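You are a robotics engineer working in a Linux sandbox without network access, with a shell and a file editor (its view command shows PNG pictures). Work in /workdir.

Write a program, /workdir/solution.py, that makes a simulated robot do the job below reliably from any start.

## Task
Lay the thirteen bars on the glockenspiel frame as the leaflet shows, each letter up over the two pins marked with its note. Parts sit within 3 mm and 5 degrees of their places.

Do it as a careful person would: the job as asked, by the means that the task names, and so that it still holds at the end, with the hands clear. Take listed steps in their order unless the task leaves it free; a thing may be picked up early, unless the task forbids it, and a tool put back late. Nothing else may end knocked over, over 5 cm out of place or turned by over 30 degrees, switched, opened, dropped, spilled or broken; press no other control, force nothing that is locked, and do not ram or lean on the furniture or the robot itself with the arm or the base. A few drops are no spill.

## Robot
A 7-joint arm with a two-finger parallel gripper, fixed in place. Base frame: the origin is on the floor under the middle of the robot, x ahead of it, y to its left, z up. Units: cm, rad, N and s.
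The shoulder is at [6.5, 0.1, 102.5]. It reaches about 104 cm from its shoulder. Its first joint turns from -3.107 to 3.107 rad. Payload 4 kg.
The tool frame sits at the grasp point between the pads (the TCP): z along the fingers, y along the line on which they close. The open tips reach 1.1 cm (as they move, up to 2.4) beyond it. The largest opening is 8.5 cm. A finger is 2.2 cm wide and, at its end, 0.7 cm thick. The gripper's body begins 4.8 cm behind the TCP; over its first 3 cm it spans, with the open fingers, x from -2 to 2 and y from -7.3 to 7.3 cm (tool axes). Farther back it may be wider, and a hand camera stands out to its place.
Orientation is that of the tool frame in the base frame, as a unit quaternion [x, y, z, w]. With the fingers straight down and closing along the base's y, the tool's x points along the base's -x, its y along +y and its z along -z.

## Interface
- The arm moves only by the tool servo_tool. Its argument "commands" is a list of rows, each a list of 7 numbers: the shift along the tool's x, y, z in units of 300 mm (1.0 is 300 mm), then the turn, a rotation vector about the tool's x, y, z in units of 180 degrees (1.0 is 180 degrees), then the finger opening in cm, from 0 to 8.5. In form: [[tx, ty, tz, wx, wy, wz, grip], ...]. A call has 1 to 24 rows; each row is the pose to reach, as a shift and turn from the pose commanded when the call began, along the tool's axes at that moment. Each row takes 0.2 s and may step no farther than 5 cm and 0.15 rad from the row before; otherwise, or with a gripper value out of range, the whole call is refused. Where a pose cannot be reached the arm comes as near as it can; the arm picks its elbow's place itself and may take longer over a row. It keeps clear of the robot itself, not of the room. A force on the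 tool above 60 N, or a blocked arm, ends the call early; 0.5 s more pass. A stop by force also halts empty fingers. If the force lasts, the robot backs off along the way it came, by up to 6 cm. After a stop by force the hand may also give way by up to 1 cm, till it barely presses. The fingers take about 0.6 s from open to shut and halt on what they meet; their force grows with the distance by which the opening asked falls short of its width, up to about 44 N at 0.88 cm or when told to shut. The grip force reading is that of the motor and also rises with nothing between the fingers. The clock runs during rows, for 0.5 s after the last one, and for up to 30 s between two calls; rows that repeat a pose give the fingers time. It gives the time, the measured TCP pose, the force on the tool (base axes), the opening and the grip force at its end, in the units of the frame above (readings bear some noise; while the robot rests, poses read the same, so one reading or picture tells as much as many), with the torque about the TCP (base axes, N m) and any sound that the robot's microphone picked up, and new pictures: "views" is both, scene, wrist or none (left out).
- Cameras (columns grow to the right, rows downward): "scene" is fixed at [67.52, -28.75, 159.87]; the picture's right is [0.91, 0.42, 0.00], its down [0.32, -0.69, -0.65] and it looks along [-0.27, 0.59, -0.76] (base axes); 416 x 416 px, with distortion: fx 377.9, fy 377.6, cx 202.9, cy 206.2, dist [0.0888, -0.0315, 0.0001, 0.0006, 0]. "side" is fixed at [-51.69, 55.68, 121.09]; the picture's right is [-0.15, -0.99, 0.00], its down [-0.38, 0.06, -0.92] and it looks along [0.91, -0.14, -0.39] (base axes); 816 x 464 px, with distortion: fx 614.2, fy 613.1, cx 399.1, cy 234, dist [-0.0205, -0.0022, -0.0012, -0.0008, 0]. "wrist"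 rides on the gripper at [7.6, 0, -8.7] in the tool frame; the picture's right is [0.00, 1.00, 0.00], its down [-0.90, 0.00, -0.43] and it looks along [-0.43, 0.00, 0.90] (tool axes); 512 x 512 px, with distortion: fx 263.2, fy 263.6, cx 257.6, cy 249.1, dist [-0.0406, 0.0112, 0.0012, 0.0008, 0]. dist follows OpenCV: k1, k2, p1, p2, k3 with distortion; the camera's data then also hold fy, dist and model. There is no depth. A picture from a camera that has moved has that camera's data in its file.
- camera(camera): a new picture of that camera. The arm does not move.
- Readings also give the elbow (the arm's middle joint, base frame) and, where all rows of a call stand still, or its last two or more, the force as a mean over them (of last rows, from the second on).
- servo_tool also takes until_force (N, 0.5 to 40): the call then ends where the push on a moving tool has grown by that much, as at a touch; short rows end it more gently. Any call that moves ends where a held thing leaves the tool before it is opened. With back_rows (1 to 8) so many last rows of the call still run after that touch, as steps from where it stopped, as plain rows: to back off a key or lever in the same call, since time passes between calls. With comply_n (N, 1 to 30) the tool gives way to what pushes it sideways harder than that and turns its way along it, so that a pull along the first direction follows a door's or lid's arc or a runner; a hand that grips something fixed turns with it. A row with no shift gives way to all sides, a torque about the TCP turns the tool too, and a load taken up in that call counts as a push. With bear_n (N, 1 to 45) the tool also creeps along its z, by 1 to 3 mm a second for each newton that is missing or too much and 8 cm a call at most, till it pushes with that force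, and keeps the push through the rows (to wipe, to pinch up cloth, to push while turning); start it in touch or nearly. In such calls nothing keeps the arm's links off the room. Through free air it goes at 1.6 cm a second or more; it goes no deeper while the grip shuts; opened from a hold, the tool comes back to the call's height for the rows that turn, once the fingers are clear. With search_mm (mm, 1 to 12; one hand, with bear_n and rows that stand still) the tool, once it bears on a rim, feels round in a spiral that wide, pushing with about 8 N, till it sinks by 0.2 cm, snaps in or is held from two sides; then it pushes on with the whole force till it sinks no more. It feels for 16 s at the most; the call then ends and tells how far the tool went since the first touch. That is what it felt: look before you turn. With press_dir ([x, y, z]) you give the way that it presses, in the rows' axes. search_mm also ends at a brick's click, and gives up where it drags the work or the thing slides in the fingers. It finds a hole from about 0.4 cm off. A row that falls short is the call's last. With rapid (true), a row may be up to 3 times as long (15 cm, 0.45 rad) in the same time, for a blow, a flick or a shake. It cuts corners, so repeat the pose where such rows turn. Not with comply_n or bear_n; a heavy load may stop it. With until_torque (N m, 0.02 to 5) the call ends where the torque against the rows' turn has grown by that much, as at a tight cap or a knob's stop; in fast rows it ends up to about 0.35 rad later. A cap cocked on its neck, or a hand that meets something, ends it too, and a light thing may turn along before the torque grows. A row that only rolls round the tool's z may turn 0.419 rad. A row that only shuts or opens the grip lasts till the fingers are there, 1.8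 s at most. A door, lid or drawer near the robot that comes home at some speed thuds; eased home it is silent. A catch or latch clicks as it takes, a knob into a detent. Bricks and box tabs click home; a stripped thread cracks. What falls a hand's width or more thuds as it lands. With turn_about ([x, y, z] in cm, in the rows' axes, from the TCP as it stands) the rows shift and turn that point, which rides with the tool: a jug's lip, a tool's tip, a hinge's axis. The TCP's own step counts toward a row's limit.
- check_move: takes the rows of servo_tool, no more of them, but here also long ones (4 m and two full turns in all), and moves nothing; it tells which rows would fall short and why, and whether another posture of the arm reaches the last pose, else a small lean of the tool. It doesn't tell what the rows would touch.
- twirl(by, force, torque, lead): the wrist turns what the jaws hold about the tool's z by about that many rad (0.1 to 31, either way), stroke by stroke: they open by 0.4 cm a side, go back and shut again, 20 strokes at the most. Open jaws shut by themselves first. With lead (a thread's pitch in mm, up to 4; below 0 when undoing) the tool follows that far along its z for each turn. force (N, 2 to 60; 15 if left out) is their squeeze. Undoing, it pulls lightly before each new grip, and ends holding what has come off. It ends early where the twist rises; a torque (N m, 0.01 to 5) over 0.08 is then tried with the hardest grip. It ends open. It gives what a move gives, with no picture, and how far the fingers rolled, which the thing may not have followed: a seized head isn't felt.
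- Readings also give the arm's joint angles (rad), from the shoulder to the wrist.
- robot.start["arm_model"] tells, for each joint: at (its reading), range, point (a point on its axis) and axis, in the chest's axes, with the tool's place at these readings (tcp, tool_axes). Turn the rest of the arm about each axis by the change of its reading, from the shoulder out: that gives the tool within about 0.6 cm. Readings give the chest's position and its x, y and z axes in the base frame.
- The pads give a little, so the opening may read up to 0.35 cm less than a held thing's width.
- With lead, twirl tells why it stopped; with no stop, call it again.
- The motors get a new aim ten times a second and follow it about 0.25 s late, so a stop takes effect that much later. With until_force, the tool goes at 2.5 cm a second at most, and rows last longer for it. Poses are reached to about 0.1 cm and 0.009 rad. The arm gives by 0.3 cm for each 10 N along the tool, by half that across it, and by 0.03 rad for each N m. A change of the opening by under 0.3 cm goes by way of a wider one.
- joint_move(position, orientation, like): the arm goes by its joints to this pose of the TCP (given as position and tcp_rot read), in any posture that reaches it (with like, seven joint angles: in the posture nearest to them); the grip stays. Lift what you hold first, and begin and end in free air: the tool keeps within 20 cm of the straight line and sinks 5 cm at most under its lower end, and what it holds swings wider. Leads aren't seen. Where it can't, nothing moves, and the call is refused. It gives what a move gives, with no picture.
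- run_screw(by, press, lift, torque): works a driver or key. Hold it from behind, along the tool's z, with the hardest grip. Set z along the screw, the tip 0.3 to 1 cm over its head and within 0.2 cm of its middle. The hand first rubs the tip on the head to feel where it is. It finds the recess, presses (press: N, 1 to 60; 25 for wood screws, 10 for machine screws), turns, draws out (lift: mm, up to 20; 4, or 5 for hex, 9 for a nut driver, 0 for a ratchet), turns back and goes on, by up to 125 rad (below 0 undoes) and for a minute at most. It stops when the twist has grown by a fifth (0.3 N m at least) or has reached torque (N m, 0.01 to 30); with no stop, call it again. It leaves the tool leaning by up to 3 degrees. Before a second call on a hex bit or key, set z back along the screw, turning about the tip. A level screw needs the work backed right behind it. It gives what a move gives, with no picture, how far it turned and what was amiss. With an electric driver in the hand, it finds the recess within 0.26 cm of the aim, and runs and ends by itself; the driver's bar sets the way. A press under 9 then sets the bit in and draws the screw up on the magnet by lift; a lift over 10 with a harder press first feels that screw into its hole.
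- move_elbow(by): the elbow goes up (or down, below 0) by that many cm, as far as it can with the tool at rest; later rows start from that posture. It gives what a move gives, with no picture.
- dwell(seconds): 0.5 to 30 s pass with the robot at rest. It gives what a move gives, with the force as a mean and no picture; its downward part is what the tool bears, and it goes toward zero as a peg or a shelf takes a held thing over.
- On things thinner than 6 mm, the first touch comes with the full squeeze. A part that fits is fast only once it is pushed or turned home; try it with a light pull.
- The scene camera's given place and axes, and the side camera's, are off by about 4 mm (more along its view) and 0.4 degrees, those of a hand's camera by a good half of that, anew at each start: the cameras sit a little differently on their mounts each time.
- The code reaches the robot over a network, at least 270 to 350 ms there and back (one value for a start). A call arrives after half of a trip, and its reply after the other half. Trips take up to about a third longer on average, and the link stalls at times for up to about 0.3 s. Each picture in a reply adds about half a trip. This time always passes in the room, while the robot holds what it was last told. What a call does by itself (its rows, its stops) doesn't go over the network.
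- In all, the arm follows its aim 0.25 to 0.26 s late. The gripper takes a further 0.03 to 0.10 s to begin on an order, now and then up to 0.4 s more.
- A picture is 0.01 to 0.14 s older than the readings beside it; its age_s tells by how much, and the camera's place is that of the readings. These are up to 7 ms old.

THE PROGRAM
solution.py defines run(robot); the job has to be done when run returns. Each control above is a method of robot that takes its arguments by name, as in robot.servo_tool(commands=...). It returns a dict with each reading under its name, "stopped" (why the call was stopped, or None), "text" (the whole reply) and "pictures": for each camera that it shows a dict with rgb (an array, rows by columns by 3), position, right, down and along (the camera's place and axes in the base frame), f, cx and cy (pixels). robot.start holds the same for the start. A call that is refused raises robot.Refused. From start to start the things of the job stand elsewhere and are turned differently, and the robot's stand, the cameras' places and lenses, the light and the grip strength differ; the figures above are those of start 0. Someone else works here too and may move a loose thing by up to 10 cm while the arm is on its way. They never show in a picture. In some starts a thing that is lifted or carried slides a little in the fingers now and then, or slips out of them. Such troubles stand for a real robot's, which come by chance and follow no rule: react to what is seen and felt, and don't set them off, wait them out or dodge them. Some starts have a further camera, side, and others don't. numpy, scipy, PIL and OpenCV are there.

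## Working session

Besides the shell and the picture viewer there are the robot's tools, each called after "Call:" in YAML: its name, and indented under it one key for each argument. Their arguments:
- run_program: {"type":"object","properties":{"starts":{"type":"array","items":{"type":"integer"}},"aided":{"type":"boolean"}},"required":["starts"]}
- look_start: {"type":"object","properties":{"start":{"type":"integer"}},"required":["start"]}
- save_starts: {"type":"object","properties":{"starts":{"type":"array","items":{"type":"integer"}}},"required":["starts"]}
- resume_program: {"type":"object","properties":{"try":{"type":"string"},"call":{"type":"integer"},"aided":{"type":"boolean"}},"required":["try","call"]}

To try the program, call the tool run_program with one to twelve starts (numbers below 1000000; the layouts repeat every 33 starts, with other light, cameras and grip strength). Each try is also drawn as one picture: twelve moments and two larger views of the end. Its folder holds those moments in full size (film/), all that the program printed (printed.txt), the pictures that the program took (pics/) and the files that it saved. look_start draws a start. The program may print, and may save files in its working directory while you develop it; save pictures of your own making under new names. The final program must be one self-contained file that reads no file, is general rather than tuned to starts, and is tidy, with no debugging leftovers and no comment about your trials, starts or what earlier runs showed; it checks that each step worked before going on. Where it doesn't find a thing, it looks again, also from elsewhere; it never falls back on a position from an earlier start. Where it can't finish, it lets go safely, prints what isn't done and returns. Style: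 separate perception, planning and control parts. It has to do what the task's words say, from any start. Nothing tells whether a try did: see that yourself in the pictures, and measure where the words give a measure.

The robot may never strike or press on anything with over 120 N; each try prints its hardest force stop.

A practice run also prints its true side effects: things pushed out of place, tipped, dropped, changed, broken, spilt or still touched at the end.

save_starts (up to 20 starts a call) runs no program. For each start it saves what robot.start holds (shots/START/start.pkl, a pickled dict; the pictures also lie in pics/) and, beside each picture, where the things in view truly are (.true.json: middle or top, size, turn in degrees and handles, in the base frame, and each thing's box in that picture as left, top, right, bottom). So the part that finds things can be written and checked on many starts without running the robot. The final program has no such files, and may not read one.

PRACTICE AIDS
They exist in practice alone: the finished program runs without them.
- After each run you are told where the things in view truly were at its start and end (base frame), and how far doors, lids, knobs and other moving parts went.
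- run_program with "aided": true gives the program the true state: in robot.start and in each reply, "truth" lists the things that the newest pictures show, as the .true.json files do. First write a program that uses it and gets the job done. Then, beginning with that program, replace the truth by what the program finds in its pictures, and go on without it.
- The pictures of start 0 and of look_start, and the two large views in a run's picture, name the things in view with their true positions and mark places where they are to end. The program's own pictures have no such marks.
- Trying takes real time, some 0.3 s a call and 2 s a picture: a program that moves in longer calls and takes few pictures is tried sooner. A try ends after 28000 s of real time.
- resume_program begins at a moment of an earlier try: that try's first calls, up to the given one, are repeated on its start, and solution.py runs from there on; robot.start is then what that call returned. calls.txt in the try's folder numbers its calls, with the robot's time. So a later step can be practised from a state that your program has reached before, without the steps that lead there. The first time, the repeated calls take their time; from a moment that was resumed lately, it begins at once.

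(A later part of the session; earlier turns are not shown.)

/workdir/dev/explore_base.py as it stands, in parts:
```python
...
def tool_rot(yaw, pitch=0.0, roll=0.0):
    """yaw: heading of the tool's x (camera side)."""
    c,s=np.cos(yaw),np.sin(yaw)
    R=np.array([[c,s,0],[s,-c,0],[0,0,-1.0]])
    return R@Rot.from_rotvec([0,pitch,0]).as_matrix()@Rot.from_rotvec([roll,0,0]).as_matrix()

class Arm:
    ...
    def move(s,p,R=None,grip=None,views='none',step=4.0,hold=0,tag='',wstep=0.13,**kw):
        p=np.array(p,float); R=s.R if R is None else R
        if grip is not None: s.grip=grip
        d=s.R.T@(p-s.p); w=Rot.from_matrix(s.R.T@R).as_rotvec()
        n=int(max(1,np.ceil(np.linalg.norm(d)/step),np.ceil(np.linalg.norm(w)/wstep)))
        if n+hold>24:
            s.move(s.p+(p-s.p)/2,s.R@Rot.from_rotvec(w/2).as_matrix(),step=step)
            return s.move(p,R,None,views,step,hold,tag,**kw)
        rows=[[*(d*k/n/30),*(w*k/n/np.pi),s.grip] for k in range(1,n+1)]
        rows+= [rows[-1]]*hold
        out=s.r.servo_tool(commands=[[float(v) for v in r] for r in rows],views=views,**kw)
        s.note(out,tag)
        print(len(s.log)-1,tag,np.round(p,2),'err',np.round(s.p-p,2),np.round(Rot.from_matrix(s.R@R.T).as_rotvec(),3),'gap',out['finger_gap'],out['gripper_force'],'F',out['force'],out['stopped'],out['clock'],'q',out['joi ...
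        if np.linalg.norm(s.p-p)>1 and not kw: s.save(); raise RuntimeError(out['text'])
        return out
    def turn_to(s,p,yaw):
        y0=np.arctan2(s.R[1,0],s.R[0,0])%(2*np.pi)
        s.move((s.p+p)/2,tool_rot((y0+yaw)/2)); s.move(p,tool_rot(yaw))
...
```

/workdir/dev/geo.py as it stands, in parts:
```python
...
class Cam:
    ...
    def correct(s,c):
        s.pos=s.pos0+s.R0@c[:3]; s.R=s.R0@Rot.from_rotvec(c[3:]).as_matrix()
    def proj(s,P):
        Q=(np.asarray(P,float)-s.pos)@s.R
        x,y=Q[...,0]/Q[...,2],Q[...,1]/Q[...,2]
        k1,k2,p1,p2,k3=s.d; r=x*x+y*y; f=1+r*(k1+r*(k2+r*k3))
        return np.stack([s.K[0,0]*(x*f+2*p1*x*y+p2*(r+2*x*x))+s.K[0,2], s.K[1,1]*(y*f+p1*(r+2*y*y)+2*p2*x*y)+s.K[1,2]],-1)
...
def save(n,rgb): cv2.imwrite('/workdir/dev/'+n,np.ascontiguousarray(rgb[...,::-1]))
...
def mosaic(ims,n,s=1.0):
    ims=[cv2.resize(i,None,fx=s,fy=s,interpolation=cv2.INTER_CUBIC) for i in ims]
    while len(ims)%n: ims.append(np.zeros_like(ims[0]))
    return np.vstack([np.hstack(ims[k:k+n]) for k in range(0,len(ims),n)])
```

View /workdir/dev/a.png

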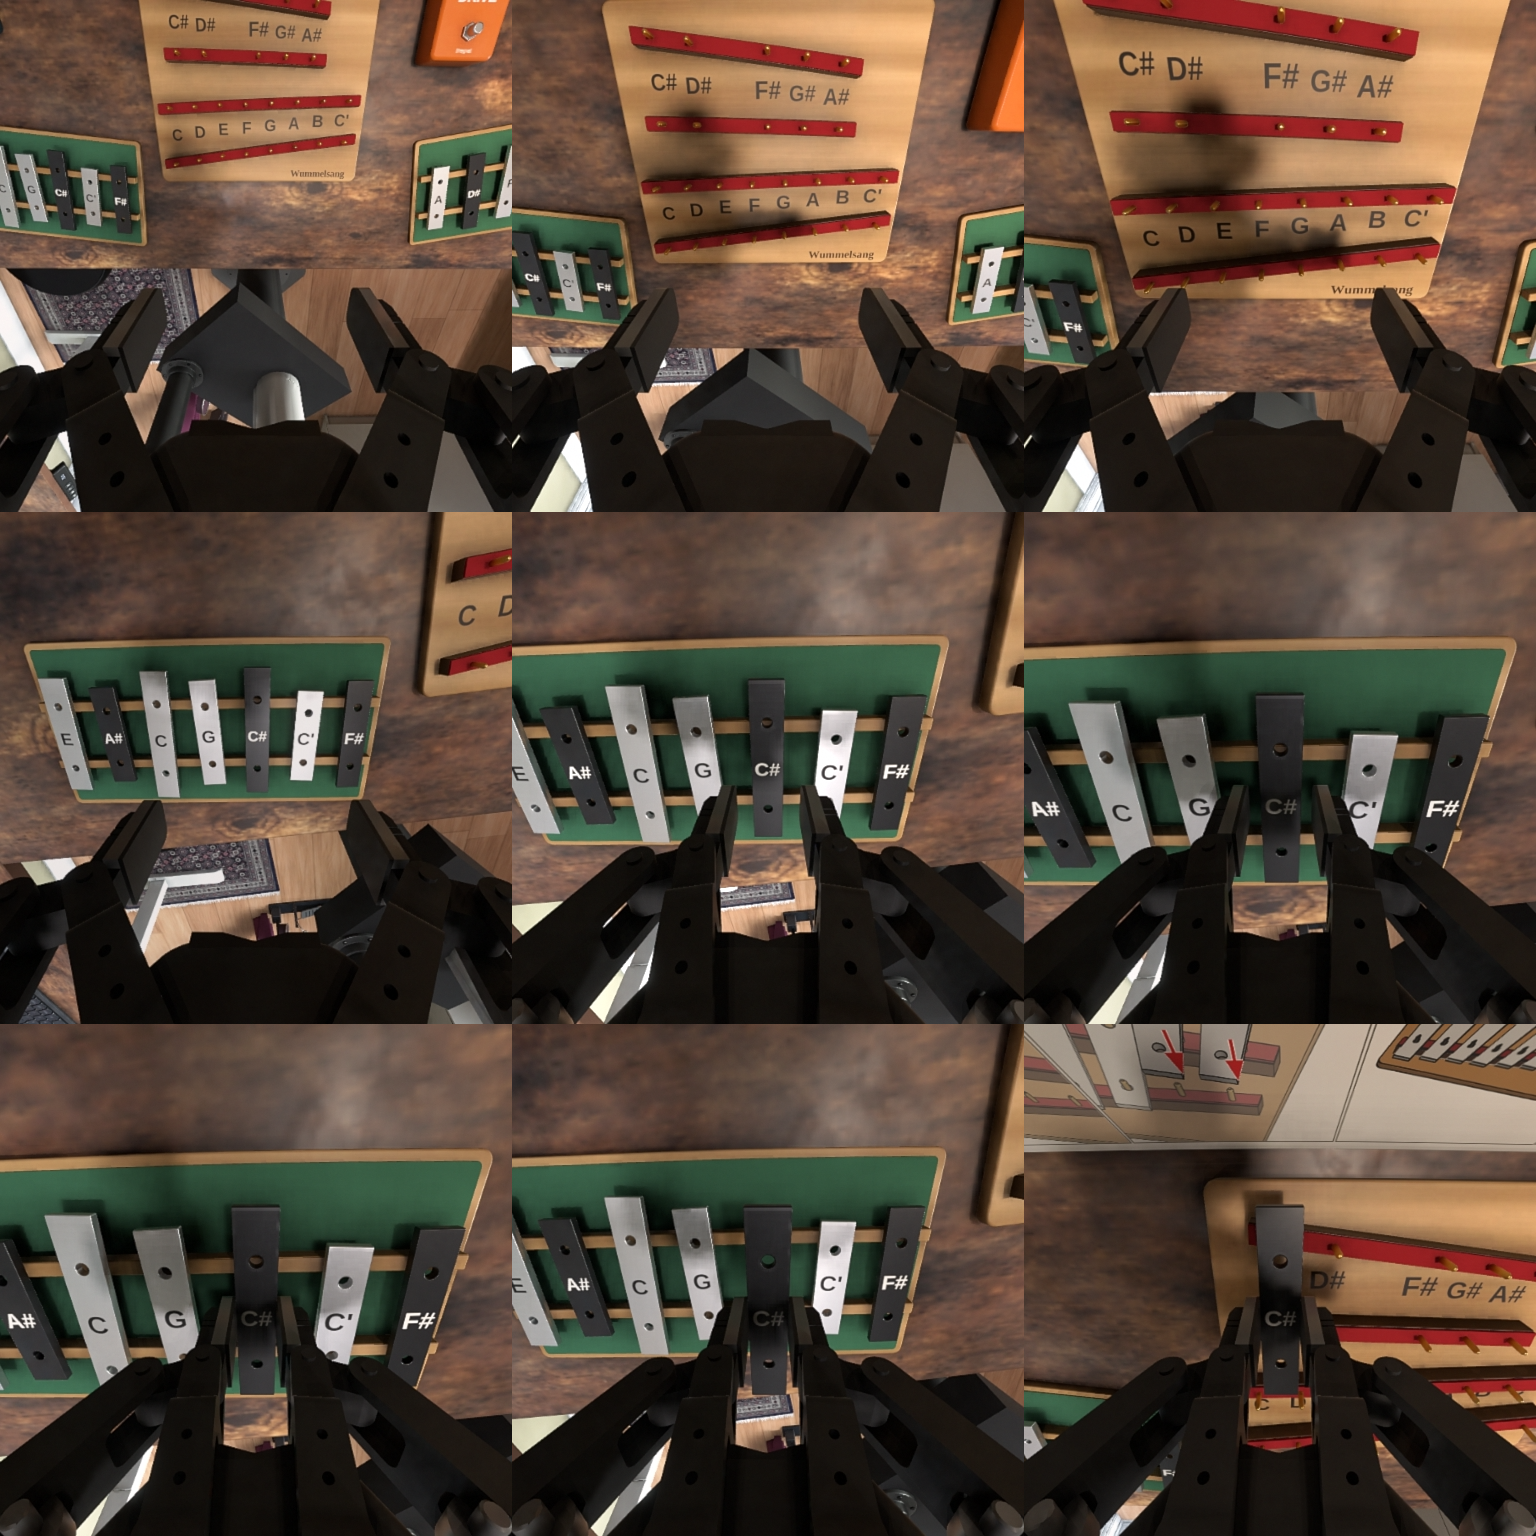

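```bash
cd /workdir; python3 -c "
import sys; sys.path.insert(0,'dev')
from geo import *
L=pickle.load(open('runs/005_start5/log.pkl','rb'))
a=L[26]['pictures']['wrist']['rgb']; b=L[6]['pictures']['wrist']['rgb']
def red(im):
    f=im.astype(float)+4; r=(f[...,0]-f[...,1])/(f[...,0]+f[...,1]); return np.repeat((np.clip(r,0,0.8)*318).astype(np.uint8)[...,None],3,2)
g=lambda im:(255*(im/255.)**0.6).astype(np.uint8)
save('a.png',mosaic([g(a[170:400,200:430]),g(b[70:300,150:380]),red(a[170:400,200:430]),red(b[70:300,150:380])],2,3.2))
"
```

```text
(no output)
```

View /workdir/dev/a.png

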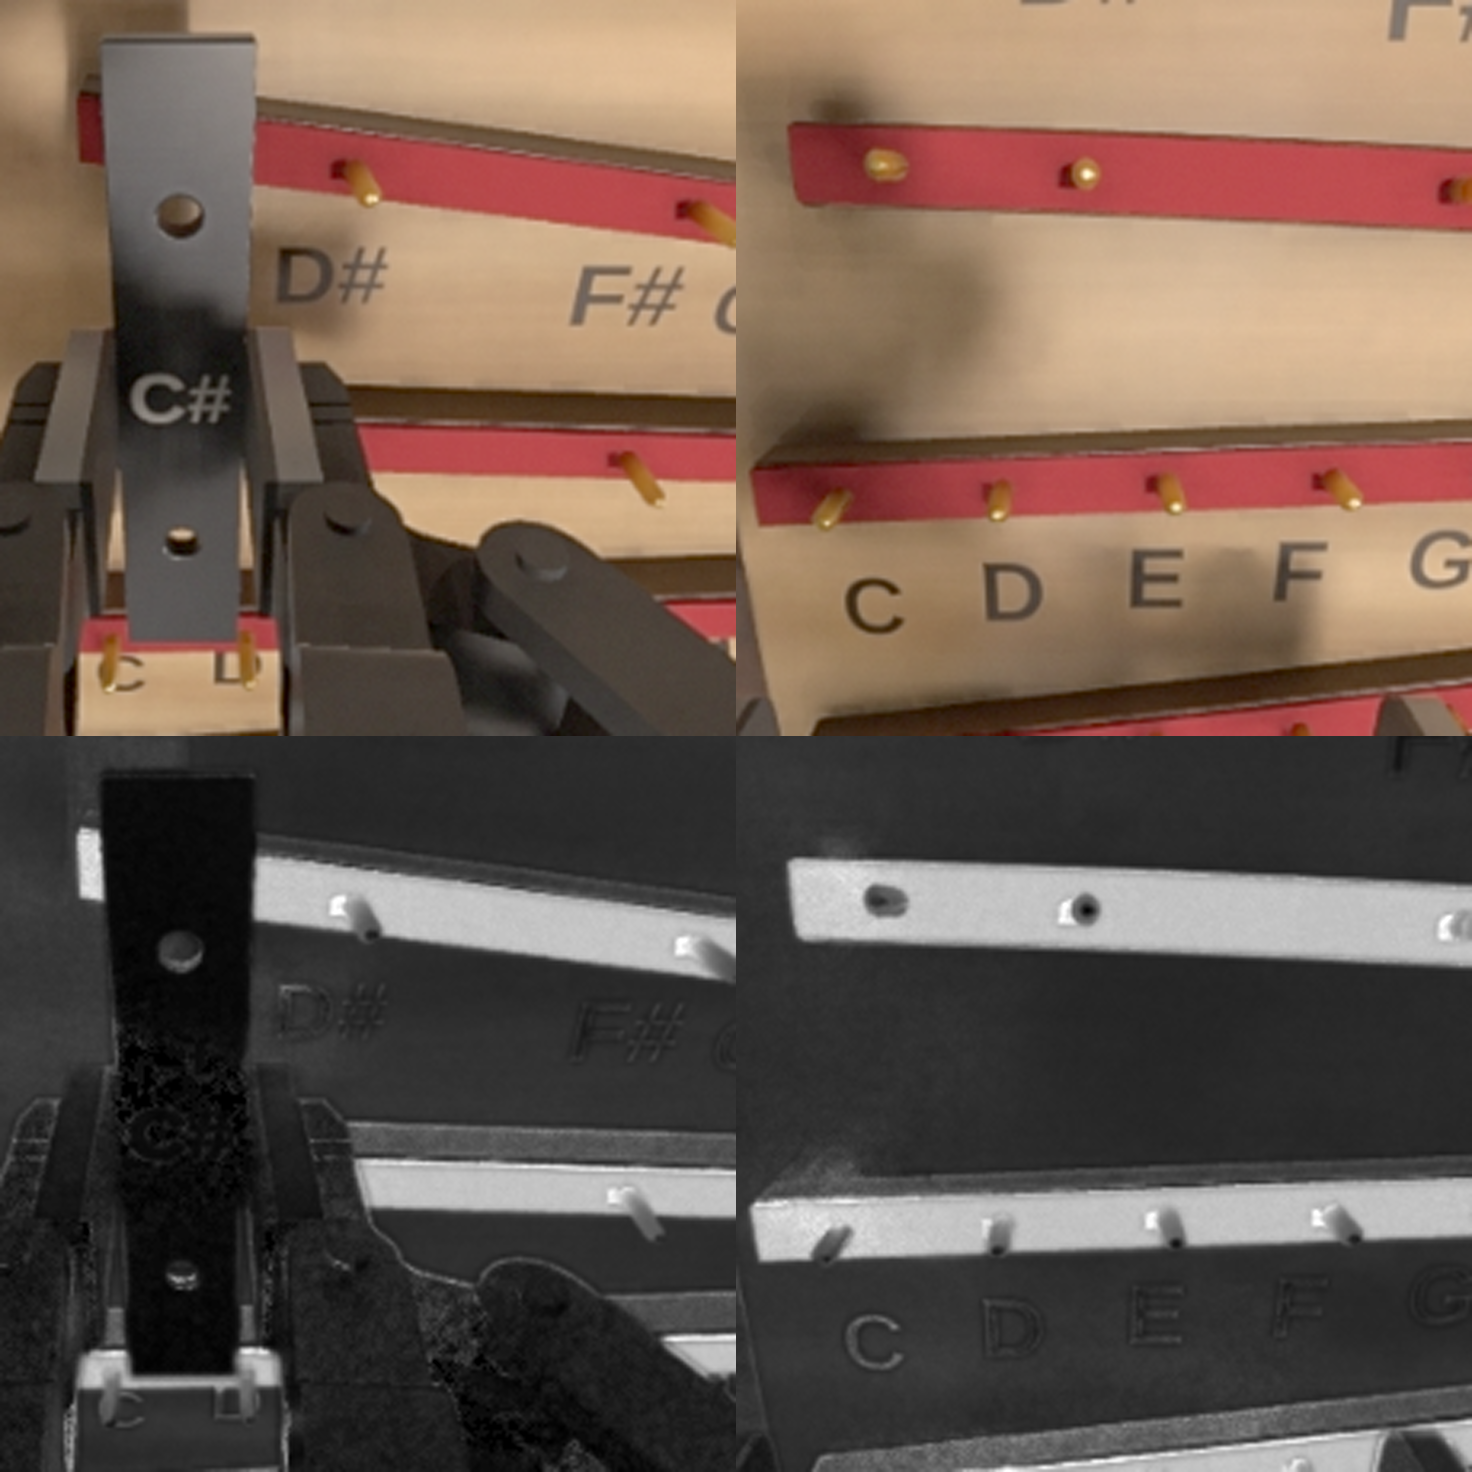

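```bash
cd /workdir; cat > dev/fit_frame.py <<'E'
import sys; sys.path.insert(0,'/workdir/dev')
from geo import *
from scipy.optimize import least_squares
from scipy.ndimage import map_coordinates, gaussian_filter1d
np.set_printoptions(precision=3,suppress=True,linewidth=160)
L=pickle.load(open('runs/005_start5/log.pkl','rb')); L0=pickle.load(open('runs/004_start5/log.pkl','rb'))
cams=[Cam(o['pictures']['wrist']) for o in L if o['tag']=='f']+[Cam(L0[i]['pictures']['wrist']) for i in (1,2,3,4,5,6,8,9,11,12,13)]
O=np.array([42.426,42.426]); Rz=Rot.from_euler('z',-np.pi/4).as_matrix()
def W(P): return P@Rz.T+[*O,0]
# rail: u, v, angle, half length, half width
rails=np.array([[0,-7.66,0.128,11.5,0.55],[0,-2.55,0.04,11.45,.55],[-1.43,2.1,-0.04,8.6,.55],[-1.43,7.35,-0.128,8.6,.55]])
def outline(rails,z):
    P=[];N=[]
    for u,v,a,l,w in rails:
        t=np.array([np.cos(a),np.sin(a),0]); n=np.array([-np.sin(a),np.cos(a),0]); c=np.array([u,v,z])
        for s in (-1,1):
            for k in np.linspace(-.96,.96,30): P.append(c+k*l*t+s*w*n); N.append(s*n)
            for k in np.linspace(-.55,.55,5): P.append(c+s*l*t+k*w*n); N.append(s*t)
    return W(np.array(P)),np.array(N)@Rz.T
def samp(im,pts):
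    return np.stack([map_coordinates(im[...,k].astype(float),[pts[...,1],pts[...,0]],order=1,mode='nearest') for k in range(3)],-1)
def measure(c,P,N,R):
    p=c.proj(P); T=np.cross([0,0,1],N); t=c.proj(P+0.01*T)-p; n=np.c_[t[:,1],-t[:,0]]; n/=np.linalg.norm(n,axis=1)[:,None]
    n*=np.sign(((c.proj(P+0.01*N)-p)*n).sum(1))[:,None]
    s=np.arange(-R-2,R+2.01,0.25); pts=p[:,None]+s[None,:,None]*n[:,None]
    f=samp(c.rgb,pts)+4; r=(f[...,0]-f[...,1])/(f[...,0]+f[...,1])
    g=r[:,:-12]-r[:,12:]; k=g.argmax(1); i=np.arange(len(p))
    ok=(g[i,k]>0.22)&(r[i,k]>0.45)&(p.min(1)>6)&(p.max(1)<505)&(((P-c.pos)@c.R[:,2])>3)
    off=np.zeros(len(p))
    for j in np.where(ok)[0]:
        seg=r[j,k[j]:k[j]+13]; mid=(seg[0]+seg[-1])/2
        off[j]=s[k[j]]+0.25*(np.clip((seg-seg[-1])/(seg[0]-seg[-1]),0,1).sum()-0.5)
    q=p+off[:,None]*n
    pts=q[:,None]+np.arange(-2,2.01,.25)[None,:,None]*n[:,None]
    f=samp(c.rgb,pts); d=f[...,0]-f[...,1]*((f[:,-1,0]+3)/(f[:,-1,1]+3))[:,None]
    a=np.clip(d/np.maximum(d[:,:1],1),0,1); q2=q+n*(-2+0.25*(a.sum(1)-.5))[:,None]
    return (q2 if len(sys.argv)<2 else q),n,ok
x=np.r_[rails.ravel(),78.5,np.zeros(6),0,0,1]
def setc(c,x): 
    c.correct(x[21:27])
for R in (7,4,2,2):
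    P,N=outline(x[:20].reshape(4,5),x[20]); M=[]
    for c in cams: setc(c,x); M.append(measure(c,P,N,R))
    def res(x,split=False):
        P,N=outline(x[:20].reshape(4,5),x[20]); out=[]
        for c,(q,n,ok) in zip(cams,M):
            setc(c,x); pp=c.proj(P[ok]); pp=(pp-[257.6,249.1])*(x[29] if FREE else 1)+[257.6,249.1]+(x[27:29] if FREE else 0)
            out.append(((pp-q[ok])*n[ok]).sum(1))
        return out if split else np.concatenate(out)
    FREE=False
    x=least_squares(res,x,loss='cauchy',f_scale=0.3 if R<5 else 1).x
    print(R,np.median(abs(res(x))),x[20:])
print(x[:20].reshape(4,5))
x1=x.copy()
FREE=True
x=least_squares(res,x,loss='cauchy',f_scale=0.3).x
print('free',np.median(abs(res(x))),x[20:])
FREE=False; x=x1
P,N=outline(x[:20].reshape(4,5),x[20])
for c,(q,n,ok) in zip(cams,M):
    setc(c,x)
    r=least_squares(lambda d:((c.proj(P[ok]+d)-q[ok])*n[ok]).sum(1),np.zeros(3),loss='cauchy',f_scale=0.3)
    print(ok.sum(),r.x,np.median(abs(r.fun)))
np.save('dev/x5.npy',x)
E
python3 dev/fit_frame.py
```

```text
7 0.27862581870763475 [78.62   0.126  0.143 -0.035  0.001 -0.003  0.002 -0.516 -0.464  0.942]
4 0.26373968562277106 [   78.625     0.125     0.153    -0.036     0.002    -0.003     0.002 -3440.03  -5453.421 -2812.785]
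2 0.2635394220034769 [    78.624      0.126      0.153     -0.036      0.002     -0.003      0.002 -86237.73  -58421.43  -41213.362]
2 0.26364343268400925 [     78.624       0.126       0.153      -0.036       0.002      -0.003       0.002 -702891.6   -451649.158 -324035.525]
[[-0.024 -7.554  0.124 11.847  0.562]
 [-0.024 -2.368  0.036 11.759  0.566]
 [-1.474  2.284 -0.038  8.859  0.568]
 [-1.468  7.591 -0.129  8.926  0.562]]
free 23546701.40013121 [     79.112       0.431      -0.721       0.119       0.233      -0.039       0.363 -702891.6   -451649.158 -324035.525]
269 [ 0.034  0.041 -0.006] 0.12605462376503307
252 [-0.003  0.036 -0.019] 0.18626519473675013
173 [ 0.006 -0.016  0.005] 0.12629167254118737
182 [ 0.001 -0.004 -0.009] 0.1402322462478333
217 [-0.006  0.017  0.021] 0.17343899123690393
239 [ 0.016 -0.036 -0.016] 0.1586531413945185
246 [ 0.014  0.012 -0.016] 0.19351511000851718
230 [ 0.011  0.013 -0.028] 0.11944681888393163
250 [-0.007 -0.024 -0.036] 0.14657476657025353
258 [-0.01  -0.014 -0.026] 0.1585897087716778
243 [-0.007 -0.005 -0.012] 0.18715214704308203
205 [ 0.011  0.004 -0.01 ] 0.14803295287184323
262 [0.02  0.025 0.   ] 0.1460911680834598
253 [-0.015  0.012  0.02 ] 0.18071828395286443
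209 [ 0.006 -0.028  0.005] 0.21045554378433864
186 [-0.037 -0.019  0.025] 0.22843192477377866
215 [-0.01  -0.011  0.015] 0.18588575675318966
203 [ 0.023 -0.013  0.021] 0.16160340354219097
252 [-0.022 -0.008  0.004] 0.12269713637389429
245 [-0.035  0.002 -0.001] 0.1349157337673979
146 [ 0.022 -0.027  0.024] 0.12183425530537464
156 [-0.013  0.03   0.004] 0.12217866735256588
172 [-0.011  0.012  0.011] 0.16314189771732887
```

```bash
cd /workdir; cat > dev/fit_pins.py <<'E'
import sys; sys.path.insert(0,'/workdir/dev')
from geo import *
from scipy.optimize import least_squares
from scipy.ndimage import map_coordinates
np.set_printoptions(precision=3,suppress=True,linewidth=160)
L=pickle.load(open('runs/005_start5/log.pkl','rb')); L0=pickle.load(open('runs/004_start5/log.pkl','rb'))
x5=np.load('dev/x5.npy')
cams=[Cam(o['pictures']['wrist'],x5[21:27]) for o in L if o['tag']=='f']+[Cam(L0[i]['pictures']['wrist'],x5[21:27]) for i in (1,2,3,4,5,6,8,9,11,12,13)]
O=np.array([42.426,42.426]); Rz=Rot.from_euler('z',-np.pi/4).as_matrix()
def W(P): return P@Rz.T+[*O,0]
rails=x5[:20].reshape(4,5)
pins=[]
for r,(u,v,a,l,w) in enumerate(rails):
    for k in (np.arange(8)-3.5 if r<2 else [-3,-2,0,1,2]):
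        pins.append([k*2.92-0.02,v+np.tan(a)*(k*2.92-u)])
pins=np.array(pins)
def samp(im,pts):
    return np.stack([map_coordinates(im[...,k].astype(float),[pts[...,1],pts[...,0]],order=1,mode='nearest') for k in range(3)],-1)
def sil(c,pins,top,rad):
    B=W(np.c_[pins,np.full(len(pins),top-rad)]); d=B-c.pos; d/=np.linalg.norm(d,axis=1)[:,None]
    s=np.cross(d,[0,0,1]); s/=np.linalg.norm(s,axis=1)[:,None]; up=np.cross(s,d)
    P=[];N=[]
    for h in (0.15,0.35,0.55):
        for g in (-1,1): P.append(B-[0,0,h]+g*rad*s); N.append(g*s)
    for a in np.radians([0,30,60,90,120,150,180]):
        n=np.cos(a)*s+np.sin(a)*up; P.append(B+rad*n); N.append(n)
    return np.concatenate(P),np.concatenate(N)
x=np.r_[pins.ravel(),79.9,0.2]
for R in (4,3,2,1.5):
    M=[]
    for c in cams:
        P,N=sil(c,x[:52].reshape(-1,2),*x[52:]); p=c.proj(P); n=c.proj(P+0.01*N)-p; n/=np.linalg.norm(n,axis=1)[:,None]
        s=np.arange(-R-.75,R+.76,0.25); f=samp(c.rgb,p[:,None]+s[None,:,None]*n[:,None])+4
        r=(f[...,0]-f[...,1])/(f[...,0]+f[...,1]); g=f[:,:-6,1]-f[:,6:,1]; k=g.argmax(1); i=np.arange(len(p))
        ok=(r[:,-1]>0.5)&(g[i,k]>15)&(p.min(1)>6)&(p.max(1)<505)&(np.linalg.norm(P-c.pos,axis=1)<24)&(k>0)&(k<g.shape[1]-1)
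        M.append((p+s[k+3][:,None]*n,n,ok))
    def res(x):
        out=[]
        for c,(q,n,ok) in zip(cams,M):
            P,N=sil(c,x[:52].reshape(-1,2),*x[52:]); out.append(((c.proj(P[ok])-q[ok])*n[ok]).sum(1))
        return np.concatenate(out)
    x=least_squares(res,x,loss='cauchy',f_scale=0.5).x
    print(R,len(res(x)),np.median(abs(res(x))),x[52:])
p=x[:52].reshape(-1,2)
Ls=11.2*2**(-np.array([0,2,4,5,7,9,11,12,1,3,6,8,10])/24)
near=np.r_[p[:8],p[16:21]]; far=np.r_[p[8:16],p[21:]]
print(np.c_[near,far,(near+far)/2,far[:,1]-near[:,1],Ls,(far[:,1]-near[:,1])/Ls])
ims=[]
for c in (cams[3],cams[9]):
    im=cv2.resize(c.rgb,None,fx=3,fy=3,interpolation=cv2.INTER_CUBIC)
    for q in c.proj(sil(c,p,*x[52:])[0]): cv2.circle(im,tuple(np.round(q*3+1).astype(int)),0,(0,255,255),-1)
    ims.append(im[100:900,300:1500])
save('a.png',np.vstack(ims))
E
python3 dev/fit_pins.py
```

```text
4 2330 0.5648835332400468 [79.913  0.181]
3 2509 0.573350800791962 [79.913  0.179]
2 2322 0.4021321467505601 [79.919  0.185]
1.5 2177 0.3168101658496061 [79.931  0.189]
[[ -9.966  -8.941 -10.161  -2.761 -10.063  -5.851   6.18   11.2     0.552]
 [ -7.267  -8.46   -7.257  -2.62   -7.262  -5.54    5.84   10.571   0.552]
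 [ -4.354  -7.999  -4.378  -2.489  -4.366  -5.244   5.51    9.978   0.552]
 [ -1.449  -7.772  -1.479  -2.434  -1.464  -5.103   5.338   9.694   0.551]
 [  1.436  -7.353   1.423  -2.314   1.43   -4.833   5.039   9.15    0.551]
 [  4.326  -6.968   4.331  -2.207   4.328  -4.587   4.762   8.636   0.551]
 [  7.233  -6.585   7.23   -2.09    7.232  -4.338   4.495   8.152   0.551]
 [ 10.136  -6.411  10.131  -2.045  10.134  -4.228   4.367   7.92    0.551]
 [ -8.632   2.697  -8.692   8.547  -8.662   5.622   5.85   10.881   0.538]
 [ -5.779   2.459  -5.816   8.068  -5.797   5.263   5.609  10.27    0.546]
 [ -0.009   2.227  -0.016   7.429  -0.013   4.828   5.202   9.418   0.552]
 [  2.886   2.106   2.893   7.016   2.89    4.561   4.909   8.889   0.552]
 [  5.792   1.999   5.801   6.632   5.797   4.316   4.632   8.391   0.552]]
```

```bash
cd /workdir; cat dev/explore_base.py | sed 's/^        print(len(s.log)-1/        if 0: print(len(s.log)-1/' > solution.py; cat >> solution.py <<'E'

NOTES="C C# D D# E F F# G G# A A# B C'".split()
COL={'C':-3.5,'D':-2.5,'E':-1.5,'F':-.5,'G':.5,'A':1.5,'B':2.5,"C'":3.5,'C#':-3,'D#':-2,'F#':0,'G#':1,'A#':2}
def length(n): return 11.2*2**(-NOTES.index(n)/24)
def find(o,n):
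    r=[t for t in o['truth'] if 'note bar' in t['name'] and abs(t['size'][1]-length(n))<0.07]
    return r[0] if r else None
def run(robot):
    a=Arm(robot)
    try: go(robot,a)
    finally:
        for o in a.log:
            for k in ('scene','side'):
                if o is not a.log[0]: o.get('pictures',{}).pop(k,None)
        a.save()
def go(robot,a):
    ex=np.array([1,-1,0])/2**.5; ey=np.array([1,1,0])/2**.5; y=np.pi/4
    V=dict(views='wrist',hold=1)
    known={n:find(robot.start,n) for n in NOTES}
    a.turn_to(np.array([42,42,102.]),y)
    o=a.move([42,42,102],tool_rot(y),**V,tag='high')
    F=np.array([t for t in o['truth'] if 'frame' in t['name']][0]['centre'])*[1,1,0]
    F=round(F@ex/2.5)*2.5*ex+round(F@ey/2.5)*2.5*ey
    print('frame',F)
    def at(u,v,z): return F+u*ex+v*ey+[0,0,z]
    a.move(at(0,-4,90),tool_rot(y),**V,tag='f')
    a.move(at(-3,-2,87),tool_rot(y+0.9),**V,tag='f')
    a.move(at(3,-2,87),tool_rot(y-0.9),**V,tag='f')
    a.move(at(0,-3,87),tool_rot(y,0.4),**V,tag='f')
    a.move(at(0,-8,88),tool_rot(y))
    def rel(o,n):
        t=find(o,n)
        return None if t is None else (np.round(a.R.T@(np.array(t['centre'])-a.p),2).tolist(),t['yaw'],t['tilt'],t['centre'])
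    for n in "C# D# F# G# A# C D E F G A B C'".split():
      for attempt in range(3):
        t=known[n]
        for z in (89,84):
            by=np.radians((t['yaw']+90+45)%180-45); B=np.array(t['centre'])*[1,1,0]
            a.move([*a.p[:2],max(a.p[2],85)],None) if a.p[2]<84.5 else 0
            o=a.move(B+[0,0,z],tool_rot(by),grip=8.5 if z>85 else 3.2,views='wrist',hold=1 if z>85 else 3,tag='look '+n)
            for m in NOTES:
                t2=find(o,m)
                if t2:
                    if known[m] and np.linalg.norm(np.subtract(t2['centre'],known[m]['centre']))>0.25: print('MOVED',m,known[m]['centre'],known[m]['yaw'],'->',t2['centre'],t2['yaw'],t2['tilt'],o['clock'])
                    known[m]=t2
            t=known[n]
        if t['tilt']>4: print('tilted',n,t); break
        by=np.radians((t['yaw']+90+45)%180-45); B=np.array(t['centre'])*[1,1,0]
        gz=t['foot_top_z'][0]+2.4+(0.1 if t['foot_top_z'][0]<77.2 else 0)
        a.move(B+[0,0,gz+1.2],tool_rot(by),step=2)
        a.move(B+[0,0,gz],tool_rot(by),step=1)
        a.move(a.p,None,grip=0.8,hold=3,tag='grip')
        o=a.move(a.p+[0,0,3.5],None,step=2,**V,tag='lift '+n); r1=rel(o,n); g1=o['finger_gap']
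        L=length(n); v=0.12+L/2 if '#' in n else -0.26-L/2
        P=at(COL[n]*2.9,v,0)
        o=a.move(P+[0,0,84],tool_rot(y),step=3,tag='carry')
        st=o['stopped']
        o=a.move(P+[0,0,82.8],tool_rot(y),**V,tag='hover '+n); r2=rel(o,n)
        print(n,'lift',r1 and r1[:3],g1,'hover',r2 and r2[:3],o['finger_gap'],o['gripper_force'],st,o['clock'])
        if o['finger_gap']<1.7:
            o=a.move(at(0,-14,104),tool_rot(y),grip=8.5,views='both',hold=2,tag='lost '+n)
            known[n]=find(o,n); print('LOST',n,known[n])
            if known[n] is None: break
            continue
        held=np.array(r2[0]); held[1]=0
        if abs(held[0])<0.15: held[0]=0
        G=P-tool_rot(y)@held*[1,1,0]; hz=held[2]+0.25
        for k in range(3):
            if np.linalg.norm((a.p-G)[:2])<0.06: break
            a.move(G+[0,0,80.3+hz],tool_rot(y))
        e0=(a.p-G)[:2]
        o=a.move(a.p*[1,1,0]+[0,0,79.15+hz],None,step=0.4,until_force=6,tag='insert')
        print('    insert',np.round(e0,2),np.round((a.p-G)[:2],2),round(a.p[2]-hz,2),o['force'],(o['stopped'] or '')[:30])
        a.move(a.p,None,grip=2.8,hold=2)
        o=a.move(a.p+[0,0,3],None,**V,step=2,tag='placed '+n)
        known[n]=t=find(o,n); print('    placed',np.round(np.array(t['centre'])-P,2),t['yaw'],t['tilt'])
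        break
    a.move(at(0,-5,92),tool_rot(y),grip=8.5,views='wrist',hold=3,tag='end')
E
cp solution.py dev/aided1.py
```

```text
(no output)
```

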